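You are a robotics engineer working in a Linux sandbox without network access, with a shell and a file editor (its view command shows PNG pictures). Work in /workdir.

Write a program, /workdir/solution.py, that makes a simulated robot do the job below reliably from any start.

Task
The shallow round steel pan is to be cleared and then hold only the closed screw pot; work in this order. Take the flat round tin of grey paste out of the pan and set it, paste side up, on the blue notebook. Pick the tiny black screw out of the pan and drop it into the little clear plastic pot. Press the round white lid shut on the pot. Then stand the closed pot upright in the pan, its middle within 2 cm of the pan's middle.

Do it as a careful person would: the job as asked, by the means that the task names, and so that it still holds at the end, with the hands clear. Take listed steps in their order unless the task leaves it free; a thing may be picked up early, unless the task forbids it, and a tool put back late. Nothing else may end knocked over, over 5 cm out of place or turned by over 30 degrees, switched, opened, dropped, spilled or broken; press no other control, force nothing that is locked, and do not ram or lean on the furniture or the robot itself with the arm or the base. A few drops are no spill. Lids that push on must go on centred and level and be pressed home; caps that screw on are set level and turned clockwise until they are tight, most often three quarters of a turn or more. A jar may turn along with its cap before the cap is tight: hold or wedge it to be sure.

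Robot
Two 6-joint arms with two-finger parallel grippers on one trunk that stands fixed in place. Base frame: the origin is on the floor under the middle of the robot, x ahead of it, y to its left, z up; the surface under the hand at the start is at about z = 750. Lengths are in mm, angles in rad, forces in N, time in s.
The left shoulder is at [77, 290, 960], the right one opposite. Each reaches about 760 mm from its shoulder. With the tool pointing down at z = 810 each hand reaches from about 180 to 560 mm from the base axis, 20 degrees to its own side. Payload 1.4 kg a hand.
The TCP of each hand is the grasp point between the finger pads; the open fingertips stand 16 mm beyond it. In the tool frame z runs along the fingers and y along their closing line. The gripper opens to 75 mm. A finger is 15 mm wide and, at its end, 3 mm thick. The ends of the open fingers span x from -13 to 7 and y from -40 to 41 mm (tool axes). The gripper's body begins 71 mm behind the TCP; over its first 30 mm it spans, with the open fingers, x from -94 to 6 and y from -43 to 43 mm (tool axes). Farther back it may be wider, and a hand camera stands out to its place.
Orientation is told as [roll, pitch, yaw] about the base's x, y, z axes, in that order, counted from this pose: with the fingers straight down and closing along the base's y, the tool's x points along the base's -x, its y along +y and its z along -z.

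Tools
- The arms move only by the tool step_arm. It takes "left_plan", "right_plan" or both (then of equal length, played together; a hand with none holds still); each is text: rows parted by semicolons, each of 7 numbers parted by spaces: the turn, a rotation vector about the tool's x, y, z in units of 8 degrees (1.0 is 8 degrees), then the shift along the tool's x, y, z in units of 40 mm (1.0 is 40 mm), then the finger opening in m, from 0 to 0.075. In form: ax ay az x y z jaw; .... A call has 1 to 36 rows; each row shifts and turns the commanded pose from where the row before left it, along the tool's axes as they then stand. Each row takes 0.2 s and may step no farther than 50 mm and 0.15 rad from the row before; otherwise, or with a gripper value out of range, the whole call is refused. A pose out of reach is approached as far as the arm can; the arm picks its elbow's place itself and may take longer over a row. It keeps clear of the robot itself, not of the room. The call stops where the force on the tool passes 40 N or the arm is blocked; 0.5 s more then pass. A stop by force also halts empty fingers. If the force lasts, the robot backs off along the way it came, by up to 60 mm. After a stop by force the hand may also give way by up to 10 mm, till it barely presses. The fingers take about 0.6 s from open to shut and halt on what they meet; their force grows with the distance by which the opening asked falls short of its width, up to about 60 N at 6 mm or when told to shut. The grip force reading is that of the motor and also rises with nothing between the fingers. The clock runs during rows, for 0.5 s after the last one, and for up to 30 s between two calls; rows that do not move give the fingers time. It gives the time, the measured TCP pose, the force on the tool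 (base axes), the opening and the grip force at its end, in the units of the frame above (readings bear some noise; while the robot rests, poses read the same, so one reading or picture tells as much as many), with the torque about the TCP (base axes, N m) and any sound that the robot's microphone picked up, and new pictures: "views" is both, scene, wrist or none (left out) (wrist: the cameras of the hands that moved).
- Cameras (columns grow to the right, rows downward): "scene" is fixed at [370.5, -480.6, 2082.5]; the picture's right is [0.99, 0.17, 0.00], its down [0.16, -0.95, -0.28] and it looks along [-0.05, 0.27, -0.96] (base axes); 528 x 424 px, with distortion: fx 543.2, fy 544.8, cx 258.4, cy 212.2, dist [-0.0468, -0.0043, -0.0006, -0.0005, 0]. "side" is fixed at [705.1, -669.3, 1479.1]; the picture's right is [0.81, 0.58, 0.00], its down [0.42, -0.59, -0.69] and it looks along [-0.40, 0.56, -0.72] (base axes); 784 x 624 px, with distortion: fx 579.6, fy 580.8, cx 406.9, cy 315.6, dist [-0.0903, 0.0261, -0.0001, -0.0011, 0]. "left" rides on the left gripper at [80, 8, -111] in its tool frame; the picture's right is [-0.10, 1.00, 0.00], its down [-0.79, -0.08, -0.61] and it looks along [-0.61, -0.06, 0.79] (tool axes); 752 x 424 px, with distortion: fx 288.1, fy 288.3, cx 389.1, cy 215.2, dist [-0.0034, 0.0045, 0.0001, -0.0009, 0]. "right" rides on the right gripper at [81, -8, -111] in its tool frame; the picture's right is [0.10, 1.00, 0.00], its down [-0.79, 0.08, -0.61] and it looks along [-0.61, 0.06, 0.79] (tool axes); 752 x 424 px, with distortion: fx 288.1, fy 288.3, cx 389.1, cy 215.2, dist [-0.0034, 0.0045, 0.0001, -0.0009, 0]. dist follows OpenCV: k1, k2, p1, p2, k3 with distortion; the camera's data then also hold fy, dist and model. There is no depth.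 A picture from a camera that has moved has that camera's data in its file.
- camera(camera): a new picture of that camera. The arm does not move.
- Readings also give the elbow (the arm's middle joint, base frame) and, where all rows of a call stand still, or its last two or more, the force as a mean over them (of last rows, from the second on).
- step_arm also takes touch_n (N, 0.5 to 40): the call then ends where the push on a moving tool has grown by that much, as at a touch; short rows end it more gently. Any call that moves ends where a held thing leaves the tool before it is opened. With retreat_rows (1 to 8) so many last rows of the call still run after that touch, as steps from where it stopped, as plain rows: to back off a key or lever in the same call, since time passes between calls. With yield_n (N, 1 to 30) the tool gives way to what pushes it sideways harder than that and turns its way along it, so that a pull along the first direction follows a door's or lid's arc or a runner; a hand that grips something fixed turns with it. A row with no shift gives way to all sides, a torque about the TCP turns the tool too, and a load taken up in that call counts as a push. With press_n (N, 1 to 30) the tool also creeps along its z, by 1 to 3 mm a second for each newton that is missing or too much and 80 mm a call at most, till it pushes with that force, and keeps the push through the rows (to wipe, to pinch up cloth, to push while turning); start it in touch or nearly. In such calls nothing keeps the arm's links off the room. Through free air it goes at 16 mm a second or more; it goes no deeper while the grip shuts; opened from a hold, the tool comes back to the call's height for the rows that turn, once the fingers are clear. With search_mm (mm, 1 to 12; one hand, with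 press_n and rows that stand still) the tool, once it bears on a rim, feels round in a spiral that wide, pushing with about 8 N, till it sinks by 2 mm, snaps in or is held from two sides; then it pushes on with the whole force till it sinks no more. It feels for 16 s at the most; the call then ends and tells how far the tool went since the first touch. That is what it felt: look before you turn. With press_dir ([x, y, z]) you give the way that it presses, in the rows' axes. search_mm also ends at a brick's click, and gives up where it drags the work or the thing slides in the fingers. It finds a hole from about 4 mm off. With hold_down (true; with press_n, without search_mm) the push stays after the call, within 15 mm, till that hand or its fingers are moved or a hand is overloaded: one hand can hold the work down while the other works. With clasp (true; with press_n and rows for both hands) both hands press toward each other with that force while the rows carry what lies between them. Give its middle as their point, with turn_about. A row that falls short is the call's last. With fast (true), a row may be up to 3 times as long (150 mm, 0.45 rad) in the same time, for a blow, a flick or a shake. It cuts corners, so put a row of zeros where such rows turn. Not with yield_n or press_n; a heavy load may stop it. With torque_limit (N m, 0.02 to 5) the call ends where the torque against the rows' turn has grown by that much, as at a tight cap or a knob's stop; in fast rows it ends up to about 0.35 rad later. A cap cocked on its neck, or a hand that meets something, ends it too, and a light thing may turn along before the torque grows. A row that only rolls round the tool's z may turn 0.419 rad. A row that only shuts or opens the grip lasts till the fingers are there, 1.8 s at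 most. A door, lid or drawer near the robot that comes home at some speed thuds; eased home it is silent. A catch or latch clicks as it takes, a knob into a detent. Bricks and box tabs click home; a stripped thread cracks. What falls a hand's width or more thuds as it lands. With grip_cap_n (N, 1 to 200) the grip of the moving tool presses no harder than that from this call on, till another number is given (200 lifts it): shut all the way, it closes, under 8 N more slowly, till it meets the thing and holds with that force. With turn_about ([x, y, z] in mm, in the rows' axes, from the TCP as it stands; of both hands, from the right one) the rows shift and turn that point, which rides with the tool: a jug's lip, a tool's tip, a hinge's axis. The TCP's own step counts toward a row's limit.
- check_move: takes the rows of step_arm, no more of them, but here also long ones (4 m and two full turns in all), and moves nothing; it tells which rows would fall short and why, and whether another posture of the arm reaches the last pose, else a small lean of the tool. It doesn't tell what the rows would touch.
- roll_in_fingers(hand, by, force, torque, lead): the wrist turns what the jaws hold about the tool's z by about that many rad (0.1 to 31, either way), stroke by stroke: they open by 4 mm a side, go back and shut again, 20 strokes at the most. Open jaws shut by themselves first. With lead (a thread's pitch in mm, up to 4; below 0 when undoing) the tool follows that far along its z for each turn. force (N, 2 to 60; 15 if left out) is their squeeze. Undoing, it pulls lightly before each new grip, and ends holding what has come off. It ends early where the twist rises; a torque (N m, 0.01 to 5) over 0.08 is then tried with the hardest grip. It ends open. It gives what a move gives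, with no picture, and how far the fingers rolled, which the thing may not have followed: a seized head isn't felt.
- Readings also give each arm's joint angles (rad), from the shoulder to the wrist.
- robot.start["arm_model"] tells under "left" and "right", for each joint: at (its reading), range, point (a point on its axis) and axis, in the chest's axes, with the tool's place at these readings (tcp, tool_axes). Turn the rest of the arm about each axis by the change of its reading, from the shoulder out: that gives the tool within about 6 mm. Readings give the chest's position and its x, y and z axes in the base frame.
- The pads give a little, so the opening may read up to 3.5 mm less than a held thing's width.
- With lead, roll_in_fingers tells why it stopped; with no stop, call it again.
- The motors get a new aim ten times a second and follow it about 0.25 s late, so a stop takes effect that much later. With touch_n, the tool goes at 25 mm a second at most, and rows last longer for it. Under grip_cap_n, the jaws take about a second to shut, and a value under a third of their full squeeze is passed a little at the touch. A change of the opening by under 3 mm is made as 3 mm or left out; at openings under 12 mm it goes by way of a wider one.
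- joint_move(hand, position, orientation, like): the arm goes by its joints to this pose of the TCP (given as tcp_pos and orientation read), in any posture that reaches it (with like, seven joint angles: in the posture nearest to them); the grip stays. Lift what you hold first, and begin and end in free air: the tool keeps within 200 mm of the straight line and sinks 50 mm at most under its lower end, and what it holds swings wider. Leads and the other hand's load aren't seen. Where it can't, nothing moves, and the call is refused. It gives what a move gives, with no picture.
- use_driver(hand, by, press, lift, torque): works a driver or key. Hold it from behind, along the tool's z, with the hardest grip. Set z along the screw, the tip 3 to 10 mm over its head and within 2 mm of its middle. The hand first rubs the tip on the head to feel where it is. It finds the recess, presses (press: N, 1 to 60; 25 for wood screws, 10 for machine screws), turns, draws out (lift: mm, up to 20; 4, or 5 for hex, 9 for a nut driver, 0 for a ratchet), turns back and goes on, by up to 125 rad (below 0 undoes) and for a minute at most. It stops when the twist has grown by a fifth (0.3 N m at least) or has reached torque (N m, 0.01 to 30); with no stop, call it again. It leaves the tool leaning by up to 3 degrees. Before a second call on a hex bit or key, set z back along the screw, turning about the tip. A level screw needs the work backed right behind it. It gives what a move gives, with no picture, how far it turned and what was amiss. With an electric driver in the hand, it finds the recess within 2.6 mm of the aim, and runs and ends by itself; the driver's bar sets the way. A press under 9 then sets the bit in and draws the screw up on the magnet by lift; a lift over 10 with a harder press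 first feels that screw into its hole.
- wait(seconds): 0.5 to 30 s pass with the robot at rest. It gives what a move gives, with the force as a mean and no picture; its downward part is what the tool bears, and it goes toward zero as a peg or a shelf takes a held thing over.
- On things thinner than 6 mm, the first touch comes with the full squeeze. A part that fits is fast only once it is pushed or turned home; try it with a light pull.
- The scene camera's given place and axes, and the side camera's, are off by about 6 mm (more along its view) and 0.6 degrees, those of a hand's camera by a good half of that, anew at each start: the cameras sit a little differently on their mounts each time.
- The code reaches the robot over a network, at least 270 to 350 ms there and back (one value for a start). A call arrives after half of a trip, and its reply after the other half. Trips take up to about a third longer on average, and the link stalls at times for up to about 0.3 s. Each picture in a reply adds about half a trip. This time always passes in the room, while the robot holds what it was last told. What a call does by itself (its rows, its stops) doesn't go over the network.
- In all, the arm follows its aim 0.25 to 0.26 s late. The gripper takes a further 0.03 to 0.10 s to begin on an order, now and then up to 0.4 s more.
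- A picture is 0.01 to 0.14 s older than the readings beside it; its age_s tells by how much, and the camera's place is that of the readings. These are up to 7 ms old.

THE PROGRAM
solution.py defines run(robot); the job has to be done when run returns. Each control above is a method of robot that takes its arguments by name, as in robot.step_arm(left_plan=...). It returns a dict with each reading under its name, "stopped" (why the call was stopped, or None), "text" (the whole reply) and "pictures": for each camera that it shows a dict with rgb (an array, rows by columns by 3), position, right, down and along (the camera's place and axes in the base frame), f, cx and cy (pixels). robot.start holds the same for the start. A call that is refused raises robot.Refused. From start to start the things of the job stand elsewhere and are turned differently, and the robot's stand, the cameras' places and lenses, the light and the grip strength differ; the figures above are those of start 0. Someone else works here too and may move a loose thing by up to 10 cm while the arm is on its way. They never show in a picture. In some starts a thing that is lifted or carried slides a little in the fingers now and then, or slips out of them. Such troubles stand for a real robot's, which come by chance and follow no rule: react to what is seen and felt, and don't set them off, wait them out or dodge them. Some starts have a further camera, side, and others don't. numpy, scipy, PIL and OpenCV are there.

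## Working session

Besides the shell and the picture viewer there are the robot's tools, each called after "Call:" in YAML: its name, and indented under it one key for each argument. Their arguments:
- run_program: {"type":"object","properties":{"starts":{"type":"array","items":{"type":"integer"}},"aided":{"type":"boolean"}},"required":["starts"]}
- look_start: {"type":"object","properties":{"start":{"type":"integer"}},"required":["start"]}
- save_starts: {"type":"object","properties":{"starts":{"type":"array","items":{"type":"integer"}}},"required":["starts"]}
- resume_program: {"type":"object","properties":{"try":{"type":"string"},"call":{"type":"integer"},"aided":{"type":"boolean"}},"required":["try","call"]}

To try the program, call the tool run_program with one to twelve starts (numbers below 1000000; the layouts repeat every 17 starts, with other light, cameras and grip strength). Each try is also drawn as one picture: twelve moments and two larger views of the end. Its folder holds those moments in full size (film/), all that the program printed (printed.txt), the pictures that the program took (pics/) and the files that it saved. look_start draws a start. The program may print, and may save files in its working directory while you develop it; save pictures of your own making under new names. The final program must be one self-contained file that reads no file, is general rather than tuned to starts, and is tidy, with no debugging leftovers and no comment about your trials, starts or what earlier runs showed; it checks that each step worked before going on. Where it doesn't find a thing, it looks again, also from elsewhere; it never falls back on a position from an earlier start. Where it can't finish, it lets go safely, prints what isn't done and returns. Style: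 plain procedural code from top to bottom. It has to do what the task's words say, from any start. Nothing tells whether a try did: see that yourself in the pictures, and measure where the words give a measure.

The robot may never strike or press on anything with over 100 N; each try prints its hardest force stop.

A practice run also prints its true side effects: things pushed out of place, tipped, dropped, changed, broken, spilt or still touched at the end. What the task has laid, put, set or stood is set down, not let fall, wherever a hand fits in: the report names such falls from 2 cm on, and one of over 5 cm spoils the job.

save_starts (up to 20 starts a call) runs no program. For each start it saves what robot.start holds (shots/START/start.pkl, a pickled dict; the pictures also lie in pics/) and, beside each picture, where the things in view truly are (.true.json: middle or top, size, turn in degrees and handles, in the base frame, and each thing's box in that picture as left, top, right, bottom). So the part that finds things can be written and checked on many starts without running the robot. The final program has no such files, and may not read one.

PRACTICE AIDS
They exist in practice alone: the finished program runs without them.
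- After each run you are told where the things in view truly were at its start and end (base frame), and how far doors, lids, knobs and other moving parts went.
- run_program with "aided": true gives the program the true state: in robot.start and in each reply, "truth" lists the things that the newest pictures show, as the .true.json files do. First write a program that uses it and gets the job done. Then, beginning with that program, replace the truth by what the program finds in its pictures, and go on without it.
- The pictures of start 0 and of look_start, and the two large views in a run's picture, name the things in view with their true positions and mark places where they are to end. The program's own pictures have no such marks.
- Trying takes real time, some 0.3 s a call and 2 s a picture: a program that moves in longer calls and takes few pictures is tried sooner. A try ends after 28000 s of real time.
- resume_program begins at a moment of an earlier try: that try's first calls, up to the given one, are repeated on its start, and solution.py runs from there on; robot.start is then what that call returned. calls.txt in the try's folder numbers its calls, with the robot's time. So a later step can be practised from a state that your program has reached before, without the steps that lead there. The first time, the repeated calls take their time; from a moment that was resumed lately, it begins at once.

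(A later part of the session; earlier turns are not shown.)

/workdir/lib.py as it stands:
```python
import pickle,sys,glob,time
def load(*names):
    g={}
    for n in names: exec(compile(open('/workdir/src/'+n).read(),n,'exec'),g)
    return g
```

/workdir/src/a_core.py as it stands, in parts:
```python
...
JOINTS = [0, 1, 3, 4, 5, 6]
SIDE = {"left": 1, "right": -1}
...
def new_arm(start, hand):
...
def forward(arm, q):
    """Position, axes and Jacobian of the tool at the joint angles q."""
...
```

```bash
cd /workdir; cat runs/011_start5/trace.txt | cut -c1-190
```

```text
        pot (scene) 400 foot 750 -> [467.4 297.3] r16.00 s0.49
        pot (scene) 30 foot 760 -> [473.6  45.7] r17.24 s0.04
        pot (scene) 400 foot 763 -> [469.  293.4] r15.77 s0.45
        lid (scene) 400 foot 750 -> [422.2 190. ] r18.76 s0.99
        lid (scene) 30 foot 760 -> [501.8  49.9] r17.97 s0.41
        lid (scene) 400 foot 763 -> [424.4 187.6] r18.56 s0.99
        tin (scene) 30 foot 750 -> [501.   54.4] r20.44 s0.53
        tin (scene) 30 foot 760 -> [501.9  53.9] r20.23 s0.51
        tin (scene) 30 foot 763 -> [502.2  53.7] r20.16 s0.51
  5 r move_tin/choose_arm/make_ready             (196, 255) tips [ 424.4 -161.   900.5] lean 10 gap 75.1 | tin[500, 53, 766]/0 book[460, -205, 756]/0 pot[466, 297, 761]/0 pan[500, 70, 766]/0
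  7 r move_tin/choose_arm/make_ready             (219, 236) tips [ 331.8 -149.9  883.8] lean 12 gap 75.1 |
 10 r move_tin/take/come_over/visit              (102, 113) tips [495.4  46.6 814.3] lean 23 gap 55.1 | screw[500, 88, 762]/0
        pan 12 foot 750 -> [501.8  70.8] r56.42 s0.79
        tin 12 foot 760 -> [502.1  54.6] r20.93 s0.64
 12 r move_tin/take/visit                        (91, 103) tips [501.6  53.6 788.2] lean 24 gap 55.1 |
        tin 8 foot 760 -> [502.1  54.6] r20.91 s0.66
 14 r move_tin/take/settle                       (102, 108) tips [499.3  53.2 769.9] lean 24 gap 55.1 |
 16 r move_tin/take/settle                       (93, 105) tips [502.9  56.2 775.4] lean 24 gap 55.1 |
        tin 8 foot 760 -> [502.2  54.7] r20.76 s0.52
 18 r move_tin/take/settle                       (104, 109) tips [501.4  53.9 759.6] lean 24 gap 55.1 |
 20 r move_tin/take/settle                       (103, 113) tips [503.8  56.1 759.9] lean 24 gap 55.1 |
 22 r move_tin/take/settle                       (104, 111) tips [501.5  55.2 761.5] lean 24 gap 55.1 |
 24 r move_tin/take                              (121, 129) tips [501.4  55.3 762.3] lean 24 gap 40.9 | tin[500, 53, 767]/0
        tin 6 foot 760 -> [501.5  54.8] r20.00 s0.60
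 28 r move_tin/visit                             (60, 72) tips [ 465.4 -189.   795.9] lean 24 gap 40.9 | tin[462, -191, 799]/0
 30 r move_tin/set_down/settle                   (55, 68) tips [ 462.9 -199.2  774.5] lean 24 gap 40.9 | tin[459, -202, 778]/1
 32 r move_tin/set_down/touch_down               (54, 62) tips [ 463.7 -199.1  765.9] lean 23 gap 40.9 | tin[460, -201, 769]/0
 37 r move_tin/visit                             (104, 115) tips [ 465.9 -199.7  821.1] lean 24 gap 53.8 |
        tin 15 foot 763 -> [ 463.3 -199.2] r20.41 s0.95
 41 l pot_screw/choose_arm/make_ready            (228, 267) tips [428.9 162.7 904. ] lean 9 gap 75.1 |
 43 l pot_screw/choose_arm/make_ready            (248, 269) tips [337.7 153.1 886.1] lean 12 gap 75.1 |
 45 l pot_screw/find_screw/lookouts/visit        (207, 235) tips [444.7  99.7 809.8] lean 2 gap 21.8 |
        pan 12 foot 750 -> [502.1  71. ] r56.35 s0.46
        pan 130 foot 750 -> [502.1  71. ] r56.35 s0.46
        pot 12 foot 750 -> [467.2 296.7] r15.73 s0.18
 48 l pot_screw/find_screw/lookouts/visit        (229, 259) tips [486.4 150.6 819.7] lean 3 gap 21.8 |
        pot 12 foot 750 -> [467.4 297.3] r16.11 s0.66
        spot n2 43 foot 760 -> [496.7  78. ] s0.00
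        spot n2 12 foot 752 -> [455.9 294.3] s0.00
 50 l pot_screw/find_screw/lookouts/visit        (219, 235) tips [432.8  41.1 824.6] lean 4 gap 21.8 |
        pot 12 foot 750 -> [455.4 285.3] r16.10 s0.00
        spot n3 43 foot 760 -> [502.   88.9] s0.71
 52 l pot_screw/visit                            (185, 200) tips [487.8  80.6 818.9] lean 3 gap 21.8 |
 54 l pot_screw/visit                            (135, 149) tips [499.6  89.2 775. ] lean 2 gap 21.8 |
 56 l pot_screw/settle                           (137, 148) tips [500.9  89.5 769.9] lean 3 gap 21.8 |
 58 l pot_screw/settle                           (133, 142) tips [501.2  89.4 766.6] lean 3 gap 21.8 |
 60 l pot_screw/touch_down                       (126, 139) tips [502.7  88.7 761.4] lean 3 gap 21.8 |
 62 l pot_screw/touch_down                       (126, 140) tips [503.1  88.9 759.6] lean 3 gap 21.8 |
 67 l pot_screw/come_over/visit                  (159, 184) tips [483.9 293.4 794.5] lean 4 gap 3.8 | screw[481, 293, 798]/1
        pot 12 foot 750 -> [467.4 297.4] r16.05 s1.00
 69 l pot_screw/settle                           (182, 207) tips [467.6 295.1 774.3] lean 3 gap 3.8 | screw[465, 295, 777]/0
        pot 4 foot 750 -> [467.6 297.3] r16.13 s0.78
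 75 l pot_screw/find_screw/lookouts/visit        (270, 294) tips [409.1 298.1 821.5] lean 3 gap 16.7 | screw[460, 291, 756]/180
        pot 12 foot 750 -> [467.4 296.9] r15.73 s0.39
 77 l pot_screw/find_screw/lookouts/visit        (200, 212) tips [417.6 361.7 819.1] lean 3 gap 16.7 |
        pan 12 foot 750 -> [501.3  71.2] r56.85 s0.68
        pot 12 foot 750 -> [467.4 297.3] r15.93 s0.89
        spot n2 43 foot 760 -> [493.6  75.8] s0.01
        spot n2 12 foot 752 -> [463.  292.2] s0.08
 79 l pot_screw/find_screw/lookouts/visit        (317, 348) tips [419.7 238.4 822.5] lean 3 gap 16.7 |
        pot 12 foot 750 -> [467.5 297.2] r15.99 s0.98
        spot n3 43 foot 760 -> [536.6  43.8] s0.02
        spot n3 12 foot 752 -> [463.1 292.2] s0.12
        spot n3 80 foot 750 -> [464.5 292.2] s0.12
 81 l pot_screw/find_screw/lookouts/visit        (296, 324) tips [337.5 292.6 819.4] lean 3 gap 16.7 |
        pot 12 foot 750 -> [467.4 296.7] r15.47 s0.49
        spot n4 43 foot 760 -> [536.   43.5] s0.02
        spot n4 12 foot 752 -> [463.1 292.2] s0.12
        spot n4 80 foot 750 -> [464.3 292. ] s0.12
 83 l pot_screw/find_screw/lookouts/visit        (227, 250) tips [494.1 297.1 818.6] lean 3 gap 16.7 |
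        pot 12 foot 750 -> [467.4 297.4] r16.06 s0.99
        spot n5 43 foot 760 -> [534.5  42. ] s0.02
        spot n5 12 foot 752 -> [461.7 291.6] s0.26
 85 l shut_pot/take/come_over/visit              (260, 287) tips [426.9 198.3 820.8] lean 3 gap 49.7 |
        pan 12 foot 750 -> [503.5  71.8] r57.86 s0.53
        pan 130 foot 750 -> [503.5  71.8] r57.86 s0.53
        lid 12 foot 750 -> [421.8 190.7] r18.30 s0.99
 87 l shut_pot/take/visit                        (184, 207) tips [423.1 190.  778.3] lean 3 gap 49.7 |
        lid 8 foot 750 -> [421.8 190.7] r18.27 s0.99
 89 l shut_pot/take/settle                       (166, 188) tips [420.1 191.2 762.3] lean 3 gap 49.7 |
        lid 8 foot 750 -> [421.9 190.6] r18.27 s0.92
 91 l shut_pot/take/settle                       (168, 188) tips [422.4 190.6 753.1] lean 3 gap 49.7 |
 93 l shut_pot/take/settle                       (168, 196) tips [420.7 191.4 753.3] lean 3 gap 49.7 |
 95 l shut_pot/take/settle                       (166, 198) tips [422.6 191.3 751.8] lean 3 gap 49.7 |
 97 l shut_pot/take                              (172, 207) tips [422.4 191.7 751.3] lean 3 gap 36.4 | lid[419, 191, 754]/0
        lid 6 foot 750 -> [421.1 192.3] r18.29 s0.67
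100 l shut_pot/lay_lid/come_over/visit           (224, 237) tips [465.4 290.  790.7] lean 3 gap 36.4 | lid[462, 289, 794]/1
        pot 12 foot 750 -> [467.4 297.4] r16.05 s0.36
        pot 130 foot 750 -> [467.4 297.4] r16.05 s0.36
        pot 30 foot 760 -> [471.1  76.5] r16.61 s0.05
        pot 130 foot 763 -> [459.7 297.5] r14.79 s0.27
        pot (scene) 12 foot 750 -> [458.8 297.7] r16.84 s-0.01
        pot (scene) 130 foot 750 -> [450.6 346.7] r15.35 s0.02
        pot (scene) 30 foot 760 -> [471.2  46.4] r15.92 s0.09
        pot (scene) 130 foot 763 -> [452.8 341.9] r15.52 s0.02
103 l shut_pot/lay_lid/come_over/find            (263, 273) tips [409.9 297.5 794.1] lean 3 gap 36.4 | lid[407, 297, 797]/0
        pot 12 foot 750 -> [467.4 297.2] r15.89 s0.71
105 l shut_pot/lay_lid/come_over/visit           (235, 245) tips [464.9 297.8 792.3] lean 3 gap 36.4 | lid[462, 297, 795]/0
        pot 12 foot 750 -> [467.6 297.4] r16.17 s0.36
        pot 130 foot 750 -> [467.6 297.4] r16.17 s0.36
        pot 30 foot 760 -> [476.4  72.7] r16.11 s0.03
        pot 130 foot 763 -> [459.7 298.2] r14.72 s0.22
        pot (scene) 12 foot 750 -> [467.  297.9] r16.58 s0.05
        pot (scene) 130 foot 750 -> [467.  297.9] r16.58 s0.05
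        pot (scene) 30 foot 760 -> [471.   47.3] r16.46 s0.05
        pot (scene) 130 foot 763 -> [468.8 293.9] r16.31 s0.05
108 l shut_pot/lay_lid/come_over/find            (260, 268) tips [409.6 297.9 792.8] lean 3 gap 36.4 | lid[406, 298, 795]/0
        pot 12 foot 750 -> [467.4 297.3] r15.90 s0.77
110 l shut_pot/lay_lid/come_over/visit           (222, 233) tips [467.4 298.2 792.1] lean 3 gap 36.4 | lid[464, 298, 795]/0
        pot 12 foot 750 -> [467.4 297.4] r16.04 s0.41
        pot 130 foot 750 -> [467.4 297.4] r16.04 s0.41
        pot 30 foot 760 -> [469.8  40.2] r17.13 s0.04
        pot 130 foot 763 -> [459.7 298.3] r14.64 s0.23
        pot (scene) 12 foot 750 -> [466.9 298.1] r16.66 s0.07
        pot (scene) 130 foot 750 -> [466.9 298.1] r16.66 s0.07
        pot (scene) 30 foot 760 -> [471.3  47.1] r16.70 s0.08
        pot (scene) 130 foot 763 -> [468.5 294.1] r16.43 s0.07
113 l shut_pot/lay_lid/come_over/find            (276, 287) tips [408.  298.  793.7] lean 3 gap 36.4 | lid[405, 298, 796]/0
        pot 12 foot 750 -> [467.5 297.3] r15.89 s0.80
115 l shut_pot/lay_lid/come_over/visit           (236, 245) tips [466.4 298.1 792.8] lean 3 gap 36.4 | lid[463, 297, 796]/0
        pot 12 foot 750 -> [467.4 297.4] r16.02 s0.39
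        pot 130 foot 750 -> [467.4 297.4] r16.02 s0.39
        pot 30 foot 760 -> [472.4  74.1] r15.83 s0.03
        pot 130 foot 763 -> [459.6 298.3] r14.62 s0.26
        pot (scene) 12 foot 750 -> [466.9 297.5] r16.13 s0.09
        pot (scene) 130 foot 750 -> [466.9 297.5] r16.13 s0.09
        pot (scene) 30 foot 760 -> [471.7  46.9] r16.54 s0.05
        pot (scene) 130 foot 763 -> [468.7 293.6] r15.93 s0.08
118 l shut_pot/lay_lid/come_over/find            (279, 287) tips [408.2 296.7 793. ] lean 3 gap 36.4 | lid[405, 296, 796]/0
        pot 12 foot 750 -> [467.4 297.3] r15.89 s0.75
120 l shut_pot/lay_lid/come_over/visit           (236, 249) tips [466.6 297.8 793.2] lean 3 gap 36.4 | lid[464, 297, 796]/0
        pot 12 foot 750 -> [467.4 297.5] r16.03 s0.41
        pot 130 foot 750 -> [467.4 297.5] r16.03 s0.41
        pot 30 foot 760 -> [471.4  80.3] r18.05 s0.04
        pot 130 foot 763 -> [459.6 298.3] r14.64 s0.23
        pot (scene) 12 foot 750 -> [467.  298.2] r16.84 s0.06
        pot (scene) 130 foot 750 -> [467.  298.2] r16.84 s0.06
        pot (scene) 30 foot 760 -> [471.2  47.5] r16.86 s0.07
        pot (scene) 130 foot 763 -> [468.6 294.3] r16.63 s0.06
123 l shut_pot/lay_lid/come_over/find            (271, 286) tips [408.9 298.  792.7] lean 3 gap 36.4 | lid[406, 298, 795]/0
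        pot 12 foot 750 -> [467.4 297.3] r15.88 s0.78
Traceback (most recent call last):
  File "solution.py", line 984, in run
    _run(rec)
    ~~~~^^^^^
  File "solution.py", line 920, in run
    step(robot, table, arms)
    ~~~~^^^^^^^^^^^^^^^^^^^^
  File "solution.py", line 885, in shut_pot
    lay_lid(robot, table, arm)
    ~~~~~~~^^^^^^^^^^^^^^^^^^^
  File "solution.py", line 855, in lay_lid
    rot, view = come_over(robot, table, arm, POT, lambda xy: level_over(arm, xy))
                ~~~~~~~~~^^^^^^^^^^^^^^^^^^^^^^^^^^^^^^^^^^^^^^^^^^^^^^^^^^^^^^^^
  File "solution.py", line 706, in come_over
    raise Trouble("the hand does not get over the " + name)
<run_path>.Trouble: the hand does not get over the pot
```

```bash
cd /workdir; grep -v '^    ' runs/011_start24/trace.txt | cut -c1-170 | tail -48; cat > an18.py <<'EOF'
import pickle,glob,sys,numpy as np
np.set_printoptions(precision=1,suppress=True,linewidth=220)
F=np.array([5,16,10,7,7,7])*1e-3
for d in sorted(glob.glob(sys.argv[1])):
    M=pickle.load(open(d+'/moves.pkl','rb'))
    print(d)
    for m in M:
        if m['kind']=='inch' and 'touch' not in m['tag']:
            A=m['aims']; need=(A[-1]-A[2]); lead=A[2]-m['q0']-m['bias']
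            print(m['hand'][0],m['call'],'need',need[:5]*1e3,'err',(m['q']-m['q0']-need)[:5]*1e3,'bias',m['bias'][:5]*1e3)
EOF
python3 an18.py 'runs/011_*'
```

```text
  5 r move_tin/choose_arm/make_ready             (184, 273) tips [ 430.  -162.   909.7] lean 6 gap 75.0 | tin[450, 53, 766]/0 book[333, -190, 756]/0 pot[442, 242, 761]/0 
  7 r move_tin/choose_arm/make_ready             (195, 218) tips [ 330.9 -149.8  884.3] lean 12 gap 75.0 |
  9 r move_tin/take/come_over/visit              (142, 171) tips [460.4  60.1 816.2] lean 15 gap 55.0 | screw[450, 88, 762]/0
 11 r move_tin/take/come_over/visit              (152, 165) tips [461.6  47.6 815. ] lean 14 gap 55.0 |
 13 r move_tin/take/visit                        (144, 157) tips [462.4  46.9 788.7] lean 15 gap 55.0 |
 15 r move_tin/take/settle                       (133, 142) tips [462.1  48.  778.2] lean 15 gap 55.0 |
 17 r move_tin/take/settle                       (116, 123) tips [462.5  48.3 761.1] lean 15 gap 55.0 |
 19 r move_tin/take                              (119, 129) tips [463.9  49.3 760.7] lean 15 gap 41.1 | tin[451, 53, 766]/0
 23 r move_tin/visit                             (80, 97) tips [ 349.2 -187.9  796.4] lean 16 gap 41.1 | tin[336, -186, 801]/1
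 25 r move_tin/set_down/settle                   (86, 103) tips [ 343.8 -194.4  772.9] lean 15 gap 41.1 | tin[331, -192, 778]/0
 27 r move_tin/set_down/touch_down               (77, 91) tips [ 345.8 -193.6  764.1] lean 15 gap 41.1 | tin[333, -191, 769]/0
 32 r move_tin/visit                             (129, 163) tips [ 344.3 -194.3  821.5] lean 15 gap 54.1 |
 36 l pot_screw/choose_arm/make_ready            (209, 272) tips [433.1 158.9 904.5] lean 8 gap 75.0 |
 38 l pot_screw/choose_arm/make_ready            (237, 275) tips [330.9 154.  883.1] lean 12 gap 75.0 |
 40 l pot_screw/find_screw/lookouts/visit        (188, 240) tips [407.1  95.6 820. ] lean 3 gap 22.3 |
 42 l pot_screw/find_screw/lookouts/visit        (266, 306) tips [454.9 147.8 819.8] lean 3 gap 22.3 |
 44 l pot_screw/find_screw/lookouts/visit        (133, 150) tips [387.2  37.5 818.1] lean 3 gap 22.3 |
 46 l pot_screw/visit                            (207, 228) tips [461.9  78.2 819.3] lean 3 gap 22.3 |
 48 l pot_screw/visit                            (172, 187) tips [463.2  83.8 782.8] lean 3 gap 22.3 |
 50 l pot_screw/settle                           (164, 172) tips [464.4  83.1 768.9] lean 3 gap 22.3 |
 52 l pot_screw/touch_down                       (146, 153) tips [467.2  81.7 762.7] lean 4 gap 22.3 |
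 54 l pot_screw/touch_down                       (155, 161) tips [465.1  82.8 761.6] lean 3 gap 22.3 |
 56 l pot_screw/touch_down                       (155, 166) tips [466.1  82.2 760.5] lean 3 gap 22.2 |
 60 l pot_screw/come_over/visit                  (208, 237) tips [459.2 228.6 793.5] lean 3 gap 3.8 | screw[442, 234, 796]/5
 62 l pot_screw/settle                           (199, 221) tips [455.1 236.1 775. ] lean 3 gap 3.8 | screw[438, 241, 777]/5
 68 l pot_screw/find_screw/lookouts/visit        (310, 342) tips [396.3 247.9 820.3] lean 3 gap 16.8 |
 70 l pot_screw/find_screw/lookouts/visit        (206, 225) tips [416.5 310.1 820. ] lean 3 gap 16.8 | screw[436, 245, 756]/180
 72 l pot_screw/find_screw/lookouts/visit        (304, 346) tips [397.4 186.3 821.3] lean 3 gap 16.8 |
 74 l pot_screw/find_screw/lookouts/visit        (320, 364) tips [330.5 255.7 821. ] lean 3 gap 16.8 |
 76 l pot_screw/find_screw/lookouts/visit        (234, 263) tips [485.  230.9 818.3] lean 3 gap 16.8 |
 78 l shut_pot/take/come_over/visit              (290, 321) tips [384.6 190.4 821.6] lean 3 gap 49.8 |
 80 l shut_pot/take/visit                        (201, 237) tips [384.7 186.5 777.4] lean 3 gap 49.8 |
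 82 l shut_pot/take/settle                       (181, 211) tips [383.8 186.5 761.4] lean 3 gap 49.8 |
 84 l shut_pot/take/settle                       (148, 179) tips [384.3 186.4 752.6] lean 3 gap 49.8 |
 86 l shut_pot/take/settle                       (165, 193) tips [384.  186.5 752.7] lean 2 gap 49.8 |
 88 l shut_pot/take/settle                       (164, 189) tips [384.1 186.3 752.7] lean 3 gap 49.8 |
 90 l shut_pot/take/settle                       (175, 200) tips [383.6 186.4 752.9] lean 2 gap 49.8 |
 92 l shut_pot/take/settle                       (172, 196) tips [384.6 186.2 752.7] lean 3 gap 49.8 |
 94 l shut_pot/take/settle                       (170, 194) tips [384.5 186.2 752.8] lean 3 gap 49.8 |
 96 l shut_pot/take/settle                       (180, 210) tips [384.7 187.  752.8] lean 3 gap 49.8 |
Traceback (most recent call last):
  File "solution.py", line 984, in run
  File "solution.py", line 920, in run
  File "solution.py", line 883, in shut_pot
  File "solution.py", line 758, in take
  File "solution.py", line 718, in settle
<run_path>.Trouble: the hand does not come to rest where it should

runs/011_start24
r 14 need [  0.    9.3  29.8 -47.8  -3.5] err [ -0.    4.6 -11.2  17.3  -3.5] bias [ -1.1  -1.7 -11.1   4.5  -1.9]
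r 16 need [  0.   12.3  40.9 -63.    0.1] err [-0.4  5.7 -8.7 10.6 -0.4] bias [ -1.1  -1.7 -11.1   4.5  -1.9]
r 24 need [ -9.4  57.   48.3 -89.8   6.8] err [ 1.  -0.6  0.5  1.3  3.5] bias [-0.7 -0.5 -7.3  2.1 -2.4]
r 29 need [  0.  -37.3 -14.2  51.5   0. ] err [ 0.  -4.9 -7.4  5.3 -2.4] bias [-0.7 -0.5 -7.3  2.1 -2.4]
l 49 need [  0.   23.1  20.8 -46.5  -0.1] err [ 1.5 -5.3  5.2 -6.4 -0.4] bias [ 0.3 -4.7 -0.5 -1.4  0.5]
l 61 need [-19.8  23.9  40.6 -57.    4.1] err [ 1.5 -1.2  5.4 -3.1  1.8] bias [-2.7 -3.7  3.4 -3.3 -0.7]
l 64 need [  0.  -22.5 -14.7  37.2  -0. ] err [ 2.9  4.2 -4.7  0.5  0.5] bias [-2.7 -3.7  3.4 -3.3 -0.7]
l 81 need [  0.   35.5  17.6 -51.3  -2. ] err [ 0.5  5.2 -2.2  0.3  1.5] bias [-3.2  0.6  1.2 -6.2 -1. ]
l 83 need [  0.   23.8   0.  -19.3  -0.6] err [-0.3  2.4  0.7 -3.6  0.9] bias [-3.2  0.6  1.2 -6.2 -1. ]
l 85 need [ 0.   0.   0.   1.1 -2. ] err [ 0.7 -1.5  1.  -0.7  1.9] bias [-3.2  0.6  1.2 -6.2 -1. ]
l 87 need [ 0.   0.   0.   0.2 -1.2] err [-0.1  0.3 -0.5 -0.   1.2] bias [-3.2  0.6  1.2 -6.2 -1. ]
l 89 need [ 0.   0.   0.   0.6 -1.2] err [ 0.5  0.7 -1.9  3.6  1.4] bias [-3.2  0.6  1.2 -6.2 -1. ]
l 91 need [ 0.   0.   0.  -0.8  0.7] err [-2.3  0.2  0.1 -4.4 -2.1] bias [-3.2  0.6  1.2 -6.2 -1. ]
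l 93 need [0.  0.  0.  2.8 1.4] err [-1.5 -0.7  0.8 -2.9 -1.3] bias [-3.2  0.6  1.2 -6.2 -1. ]
l 95 need [0.  0.  0.  2.7 1.7] err [ 1.6  1.  -1.5 -0.6  4.4] bias [-3.2  0.6  1.2 -6.2 -1. ]
runs/011_start5
r 13 need [  0.    0.   43.9 -48.9  -4.8] err [  1.2   4.5  19.3 -11.1  -5.3] bias [-1.3 -3.   3.1 -3.1 -1.4]
r 15 need [ 0.  -6.5  0.  -6.8 -0.2] err [  0.5  -0.4 -10.8   0.5   0.8] bias [-1.3 -3.   3.1 -3.1 -1.4]
r 17 need [  0.   11.3  34.7 -34.4   2.1] err [  1.3   1.4  10.9 -10.4   3.2] bias [-1.3 -3.   3.1 -3.1 -1.4]
r 19 need [ 0.   0.   0.  -3.3 -2.8] err [  0.1  -2.4   4.9 -12.9  -0.9] bias [-1.3 -3.   3.1 -3.1 -1.4]
r 21 need [  0.    4.8 -21.2  28.3  -1.1] err [ -0.2  -5.   14.3 -10.7  -1.8] bias [-1.3 -3.   3.1 -3.1 -1.4]
r 29 need [-21.4  41.5  37.9 -75.1   5.9] err [ 0.6  2.5 -1.4  6.9  3.8] bias [-2.3 -0.2 -3.4 -1.  -2.4]
r 34 need [  0.  -30.    0.   21.7   0. ] err [-0.2  2.9 -4.5 11.8 -4.2] bias [-2.3 -0.2 -3.4 -1.  -2.4]
l 55 need [  0.    0.   23.2 -34.7   6.7] err [-1.7 -5.   6.5  3.2 -1.4] bias [-1.6 -5.4 -4.9  2.6  2.8]
l 57 need [  0.    6.6   0.  -10.1   1.3] err [-0.1 -4.5 10.8 -4.8 -1.3] bias [-1.6 -5.4 -4.9  2.6  2.8]
l 68 need [ -9.5  -7.5  99.8 -73.5   0.9] err [ 0.6 -0.3  4.2 -6.7 -0.9] bias [-2.6 -2.7 -1.2  1.1  0. ]
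l 71 need [  0.  -21.7 -15.7  37.4   0. ] err [ 2.   5.4 -6.5  8.2  0.7] bias [-2.6 -2.7 -1.2  1.1  0. ]
l 88 need [  0.   29.6  24.1 -53.    3.1] err [0.1 0.9 3.3 2.2 0.7] bias [-5.5 -2.3  2.6 -3.1  0.6]
l 90 need [  0.   26.5   0.  -27.2   0.7] err [-2.6 -2.3  2.  -4.  -2.6] bias [-5.5 -2.3  2.6 -3.1  0.6]
l 92 need [0.  0.  0.  1.8 1.1] err [-0.2 -2.3  1.2  5.3  0.6] bias [-5.5 -2.3  2.6 -3.1  0.6]
l 94 need [ 0.   4.3  0.  -8.5  0.5] err [-2.1  0.7  0.2 -2.7 -0.6] bias [-5.5 -2.3  2.6 -3.1  0.6]
```

```bash
cd /workdir; cat > an19.py <<'EOF'
import pickle,glob,sys,numpy as np
from lib import load
G=load('a_core.py'); globals().update(G)
np.set_printoptions(precision=1,suppress=True,linewidth=220)
d=sys.argv[1]; lo,hi=int(sys.argv[2]),int(sys.argv[3])
M=pickle.load(open(d+'/moves.pkl','rb')); start,log,V=pickle.load(open(d+'/log.pkl','rb'))
arms={h:new_arm(start,h) for h in SIDE}
for m in M:
    if lo<=m['call']<=hi:
        r=log[m['call']-1][2]; h=m['hand']; raw=np.array(r[h+'_joint angles'])[JOINTS]
        print(m['call'],m['kind'][:6],'aim',m['aims'][-1][1:4]*1e3,'q',m['q'][1:4]*1e3,'raw',raw[1:4]*1e3,'aim-q',(m['aims'][-1]-m['q'])[1:4]*1e3,'cmdpos',forward(arms[h],m['aims'][-1])[0],'read',r[h+'_tcp_pos'],'F',r[h+'_contact_force'], [v['read'][0] for v in V if v['call']==m['call']])
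EOF
python3 an19.py runs/011_start5 8 31;python3 an19.py runs/011_start5 51 62
```

```text
9 move_e aim [1137.4  635.7 1055.2] q [1139.2  626.8 1063.4] raw [1134.  637. 1058.] aim-q [-1.8  8.9 -8.2] cmdpos [496.5  50.6 841.1] read [495.6, 51.4, 842.4] F [3.5, 0.9, 0.9] [array([495.2,  51.6, 842.6])]
11 move_e aim [1172.7  660.9  968.7] q [1177.1  659.4  970.6] raw [1176.  663.  969.] aim-q [-4.3  1.5 -2. ] cmdpos [502.   58.7 818.6] read [501.2, 58.6, 816.5] F [-0.9, -0.8, -1.1] [array([500.8,  58.7, 816.5])]
13 inch aim [1174.   714.4  913. ] q [1181.5  722.6  910.6] raw [1178.  730.  906.] aim-q [-7.5 -8.2  2.4] cmdpos [500.7  59.7 804.7] read [497.8, 59.0, 798.2] F [6.1, 4.8, -0.9] [array([497.3,  59.4, 797.9])]
15 inch aim [1159.2  725.7  895.1] q [1174.6  711.8  904.3] raw [1171.  717.  902.] aim-q [-15.4  13.9  -9.2] cmdpos [503.1  62.5 810.4] read [501.9, 62.4, 805.6] F [7.4, 5.8, -0.5] [array([500.5,  61.9, 803.9])]
17 inch aim [1195.6  757.6  861.1] q [1187.3  757.5  859.5] raw [1183.  766.  855.] aim-q [8.3 0.1 1.7] cmdpos [498.6  58.  782.4] read [499.1, 60.2, 787.0] F [4.9, 3.0, 1.7] [array([498.6,  60.4, 787.3])]
19 inch aim [1184.3  760.5  847.6] q [1184.9  762.4  843.3] raw [1182.  768.  840.] aim-q [-0.6 -1.8  4.3] cmdpos [500.6  62.4 788.6] read [501.0, 62.5, 787.8] F [3.0, 2.4, 0.7] [array([500.8,  62.9, 787.9])]
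21 inch aim [1199.4  736.3  874.1] q [1184.7  755.5  860.9] raw [1183.  759.  859.] aim-q [ 14.7 -19.2  13.2] cmdpos [498.6  61.  786.3] read [498.9, 61.4, 789.1] F [-2.3, -0.7, 0.3] [array([498.3,  61.8, 788.9])]
23 grip aim [1199.4  736.3  874.1] q [1182.4  757.3  859.6] raw [1182.  757.  860.] aim-q [ 17.  -21.1  14.4] cmdpos [498.6  61.  786.3] read [498.5, 62.1, 789.9] F [5.9, 5.1, 1.8] [array([498.1,  62.5, 790. ])]
25 move aim [1154.3  655.7  974.9] q [1170.9  665.3  969.5] raw [1166.  674.  963.] aim-q [-16.6  -9.7   5.4] cmdpos [500.6  63.7 830.1] read [498.4, 61.3, 818.3] F [-2.2, -0.9, -2.3] []
27 move_e aim [ 449.1 1971.3  230.7] q [ 447.3 1979.1  230.4] raw [ 447. 1981.  230.] aim-q [ 1.7 -7.8  0.3] cmdpos [ 460.1 -187.7  820.7] read [457.4, -187.7, 819.2] F [1.8, -0.2, -0.4] [array([ 457.4, -187.6,  819.7])]
29 inch aim [ 501.4 2021.6  148.7] q [ 491.3 2015.6  162.2] raw [ 490. 2018.  161.] aim-q [ 10.1   6.  -13.6] cmdpos [ 455.1 -201.5  792.4] read [455.3, -198.7, 797.0] F [-0.8, 0.2, 2.3] [array([ 455.4, -198.5,  797.4])]
31 inch aim [ 534.7 2012.1  126.4] q [ 517.8 2016.3  138. ] raw [ 517. 2018.  138.] aim-q [ 16.9  -4.2 -11.7] cmdpos [ 458.2 -200.2  783.5] read [456.2, -198.4, 788.2] F [-4.5, -0.8, 3.1] [array([ 456.4, -198.2,  788.5])]
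51 move_e aim [1038.5  809.3 1126.7] q [1038.5  809.  1130. ] raw [1038.  810. 1129.] aim-q [ 0.   0.3 -3.3] cmdpos [499.1  69.1 840.3] read [498.2, 69.0, 840.4] F [-1.6, 1.0, 1.0] [array([498.3,  68.7, 840.7])]
53 move_e aim [1106.9  824.9 1034. ] q [1117.2  831.8 1028.6] raw [1115.  834. 1026.] aim-q [-10.3  -6.9   5.4] cmdpos [513.5  77.6 803.3] read [510.8, 77.1, 796.6] F [-0.1, 1.1, 0.1] [array([510.8,  77.5, 797.1])]
55 inch aim [1111.8  858.1  990.9] q [1112.1  861.6  997.1] raw [1115.  859.  998.] aim-q [-0.4 -3.5 -6.2] cmdpos [514.7  78.9 792.6] read [511.7, 78.6, 791.6] F [-1.3, -0.4, 0.2] [array([512. ,  78.8, 791.8])]
57 inch aim [1126.1  856.6  983.9] q [1114.2  872.4  982.2] raw [1115.  871.  984.] aim-q [ 11.9 -15.8   1.7] cmdpos [514.6  79.5 786. ] read [511.9, 78.6, 787.9] F [-7.5, 2.8, 1.0] [array([511.8,  78.4, 788.4])]
59 inch aim [1137.1  867.5  964.1] q [1129.5  864.2  974. ] raw [1129.  866.  972.] aim-q [ 7.6  3.3 -9.9] cmdpos [513.5  77.9 778. ] read [513.0, 77.0, 782.5] F [-5.3, 1.9, 1.1] [array([513.2,  77.2, 782.8])]
61 inch aim [1141.5  882.6  951.6] q [1127.4  875.6  960.9] raw [1127.  874.  962.] aim-q [14.1  7.  -9.3] cmdpos [511.8  79.5 772.1] read [513.3, 77.0, 780.7] F [3.0, -0.5, 2.7] [array([513.2,  77.2, 781. ])]
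```

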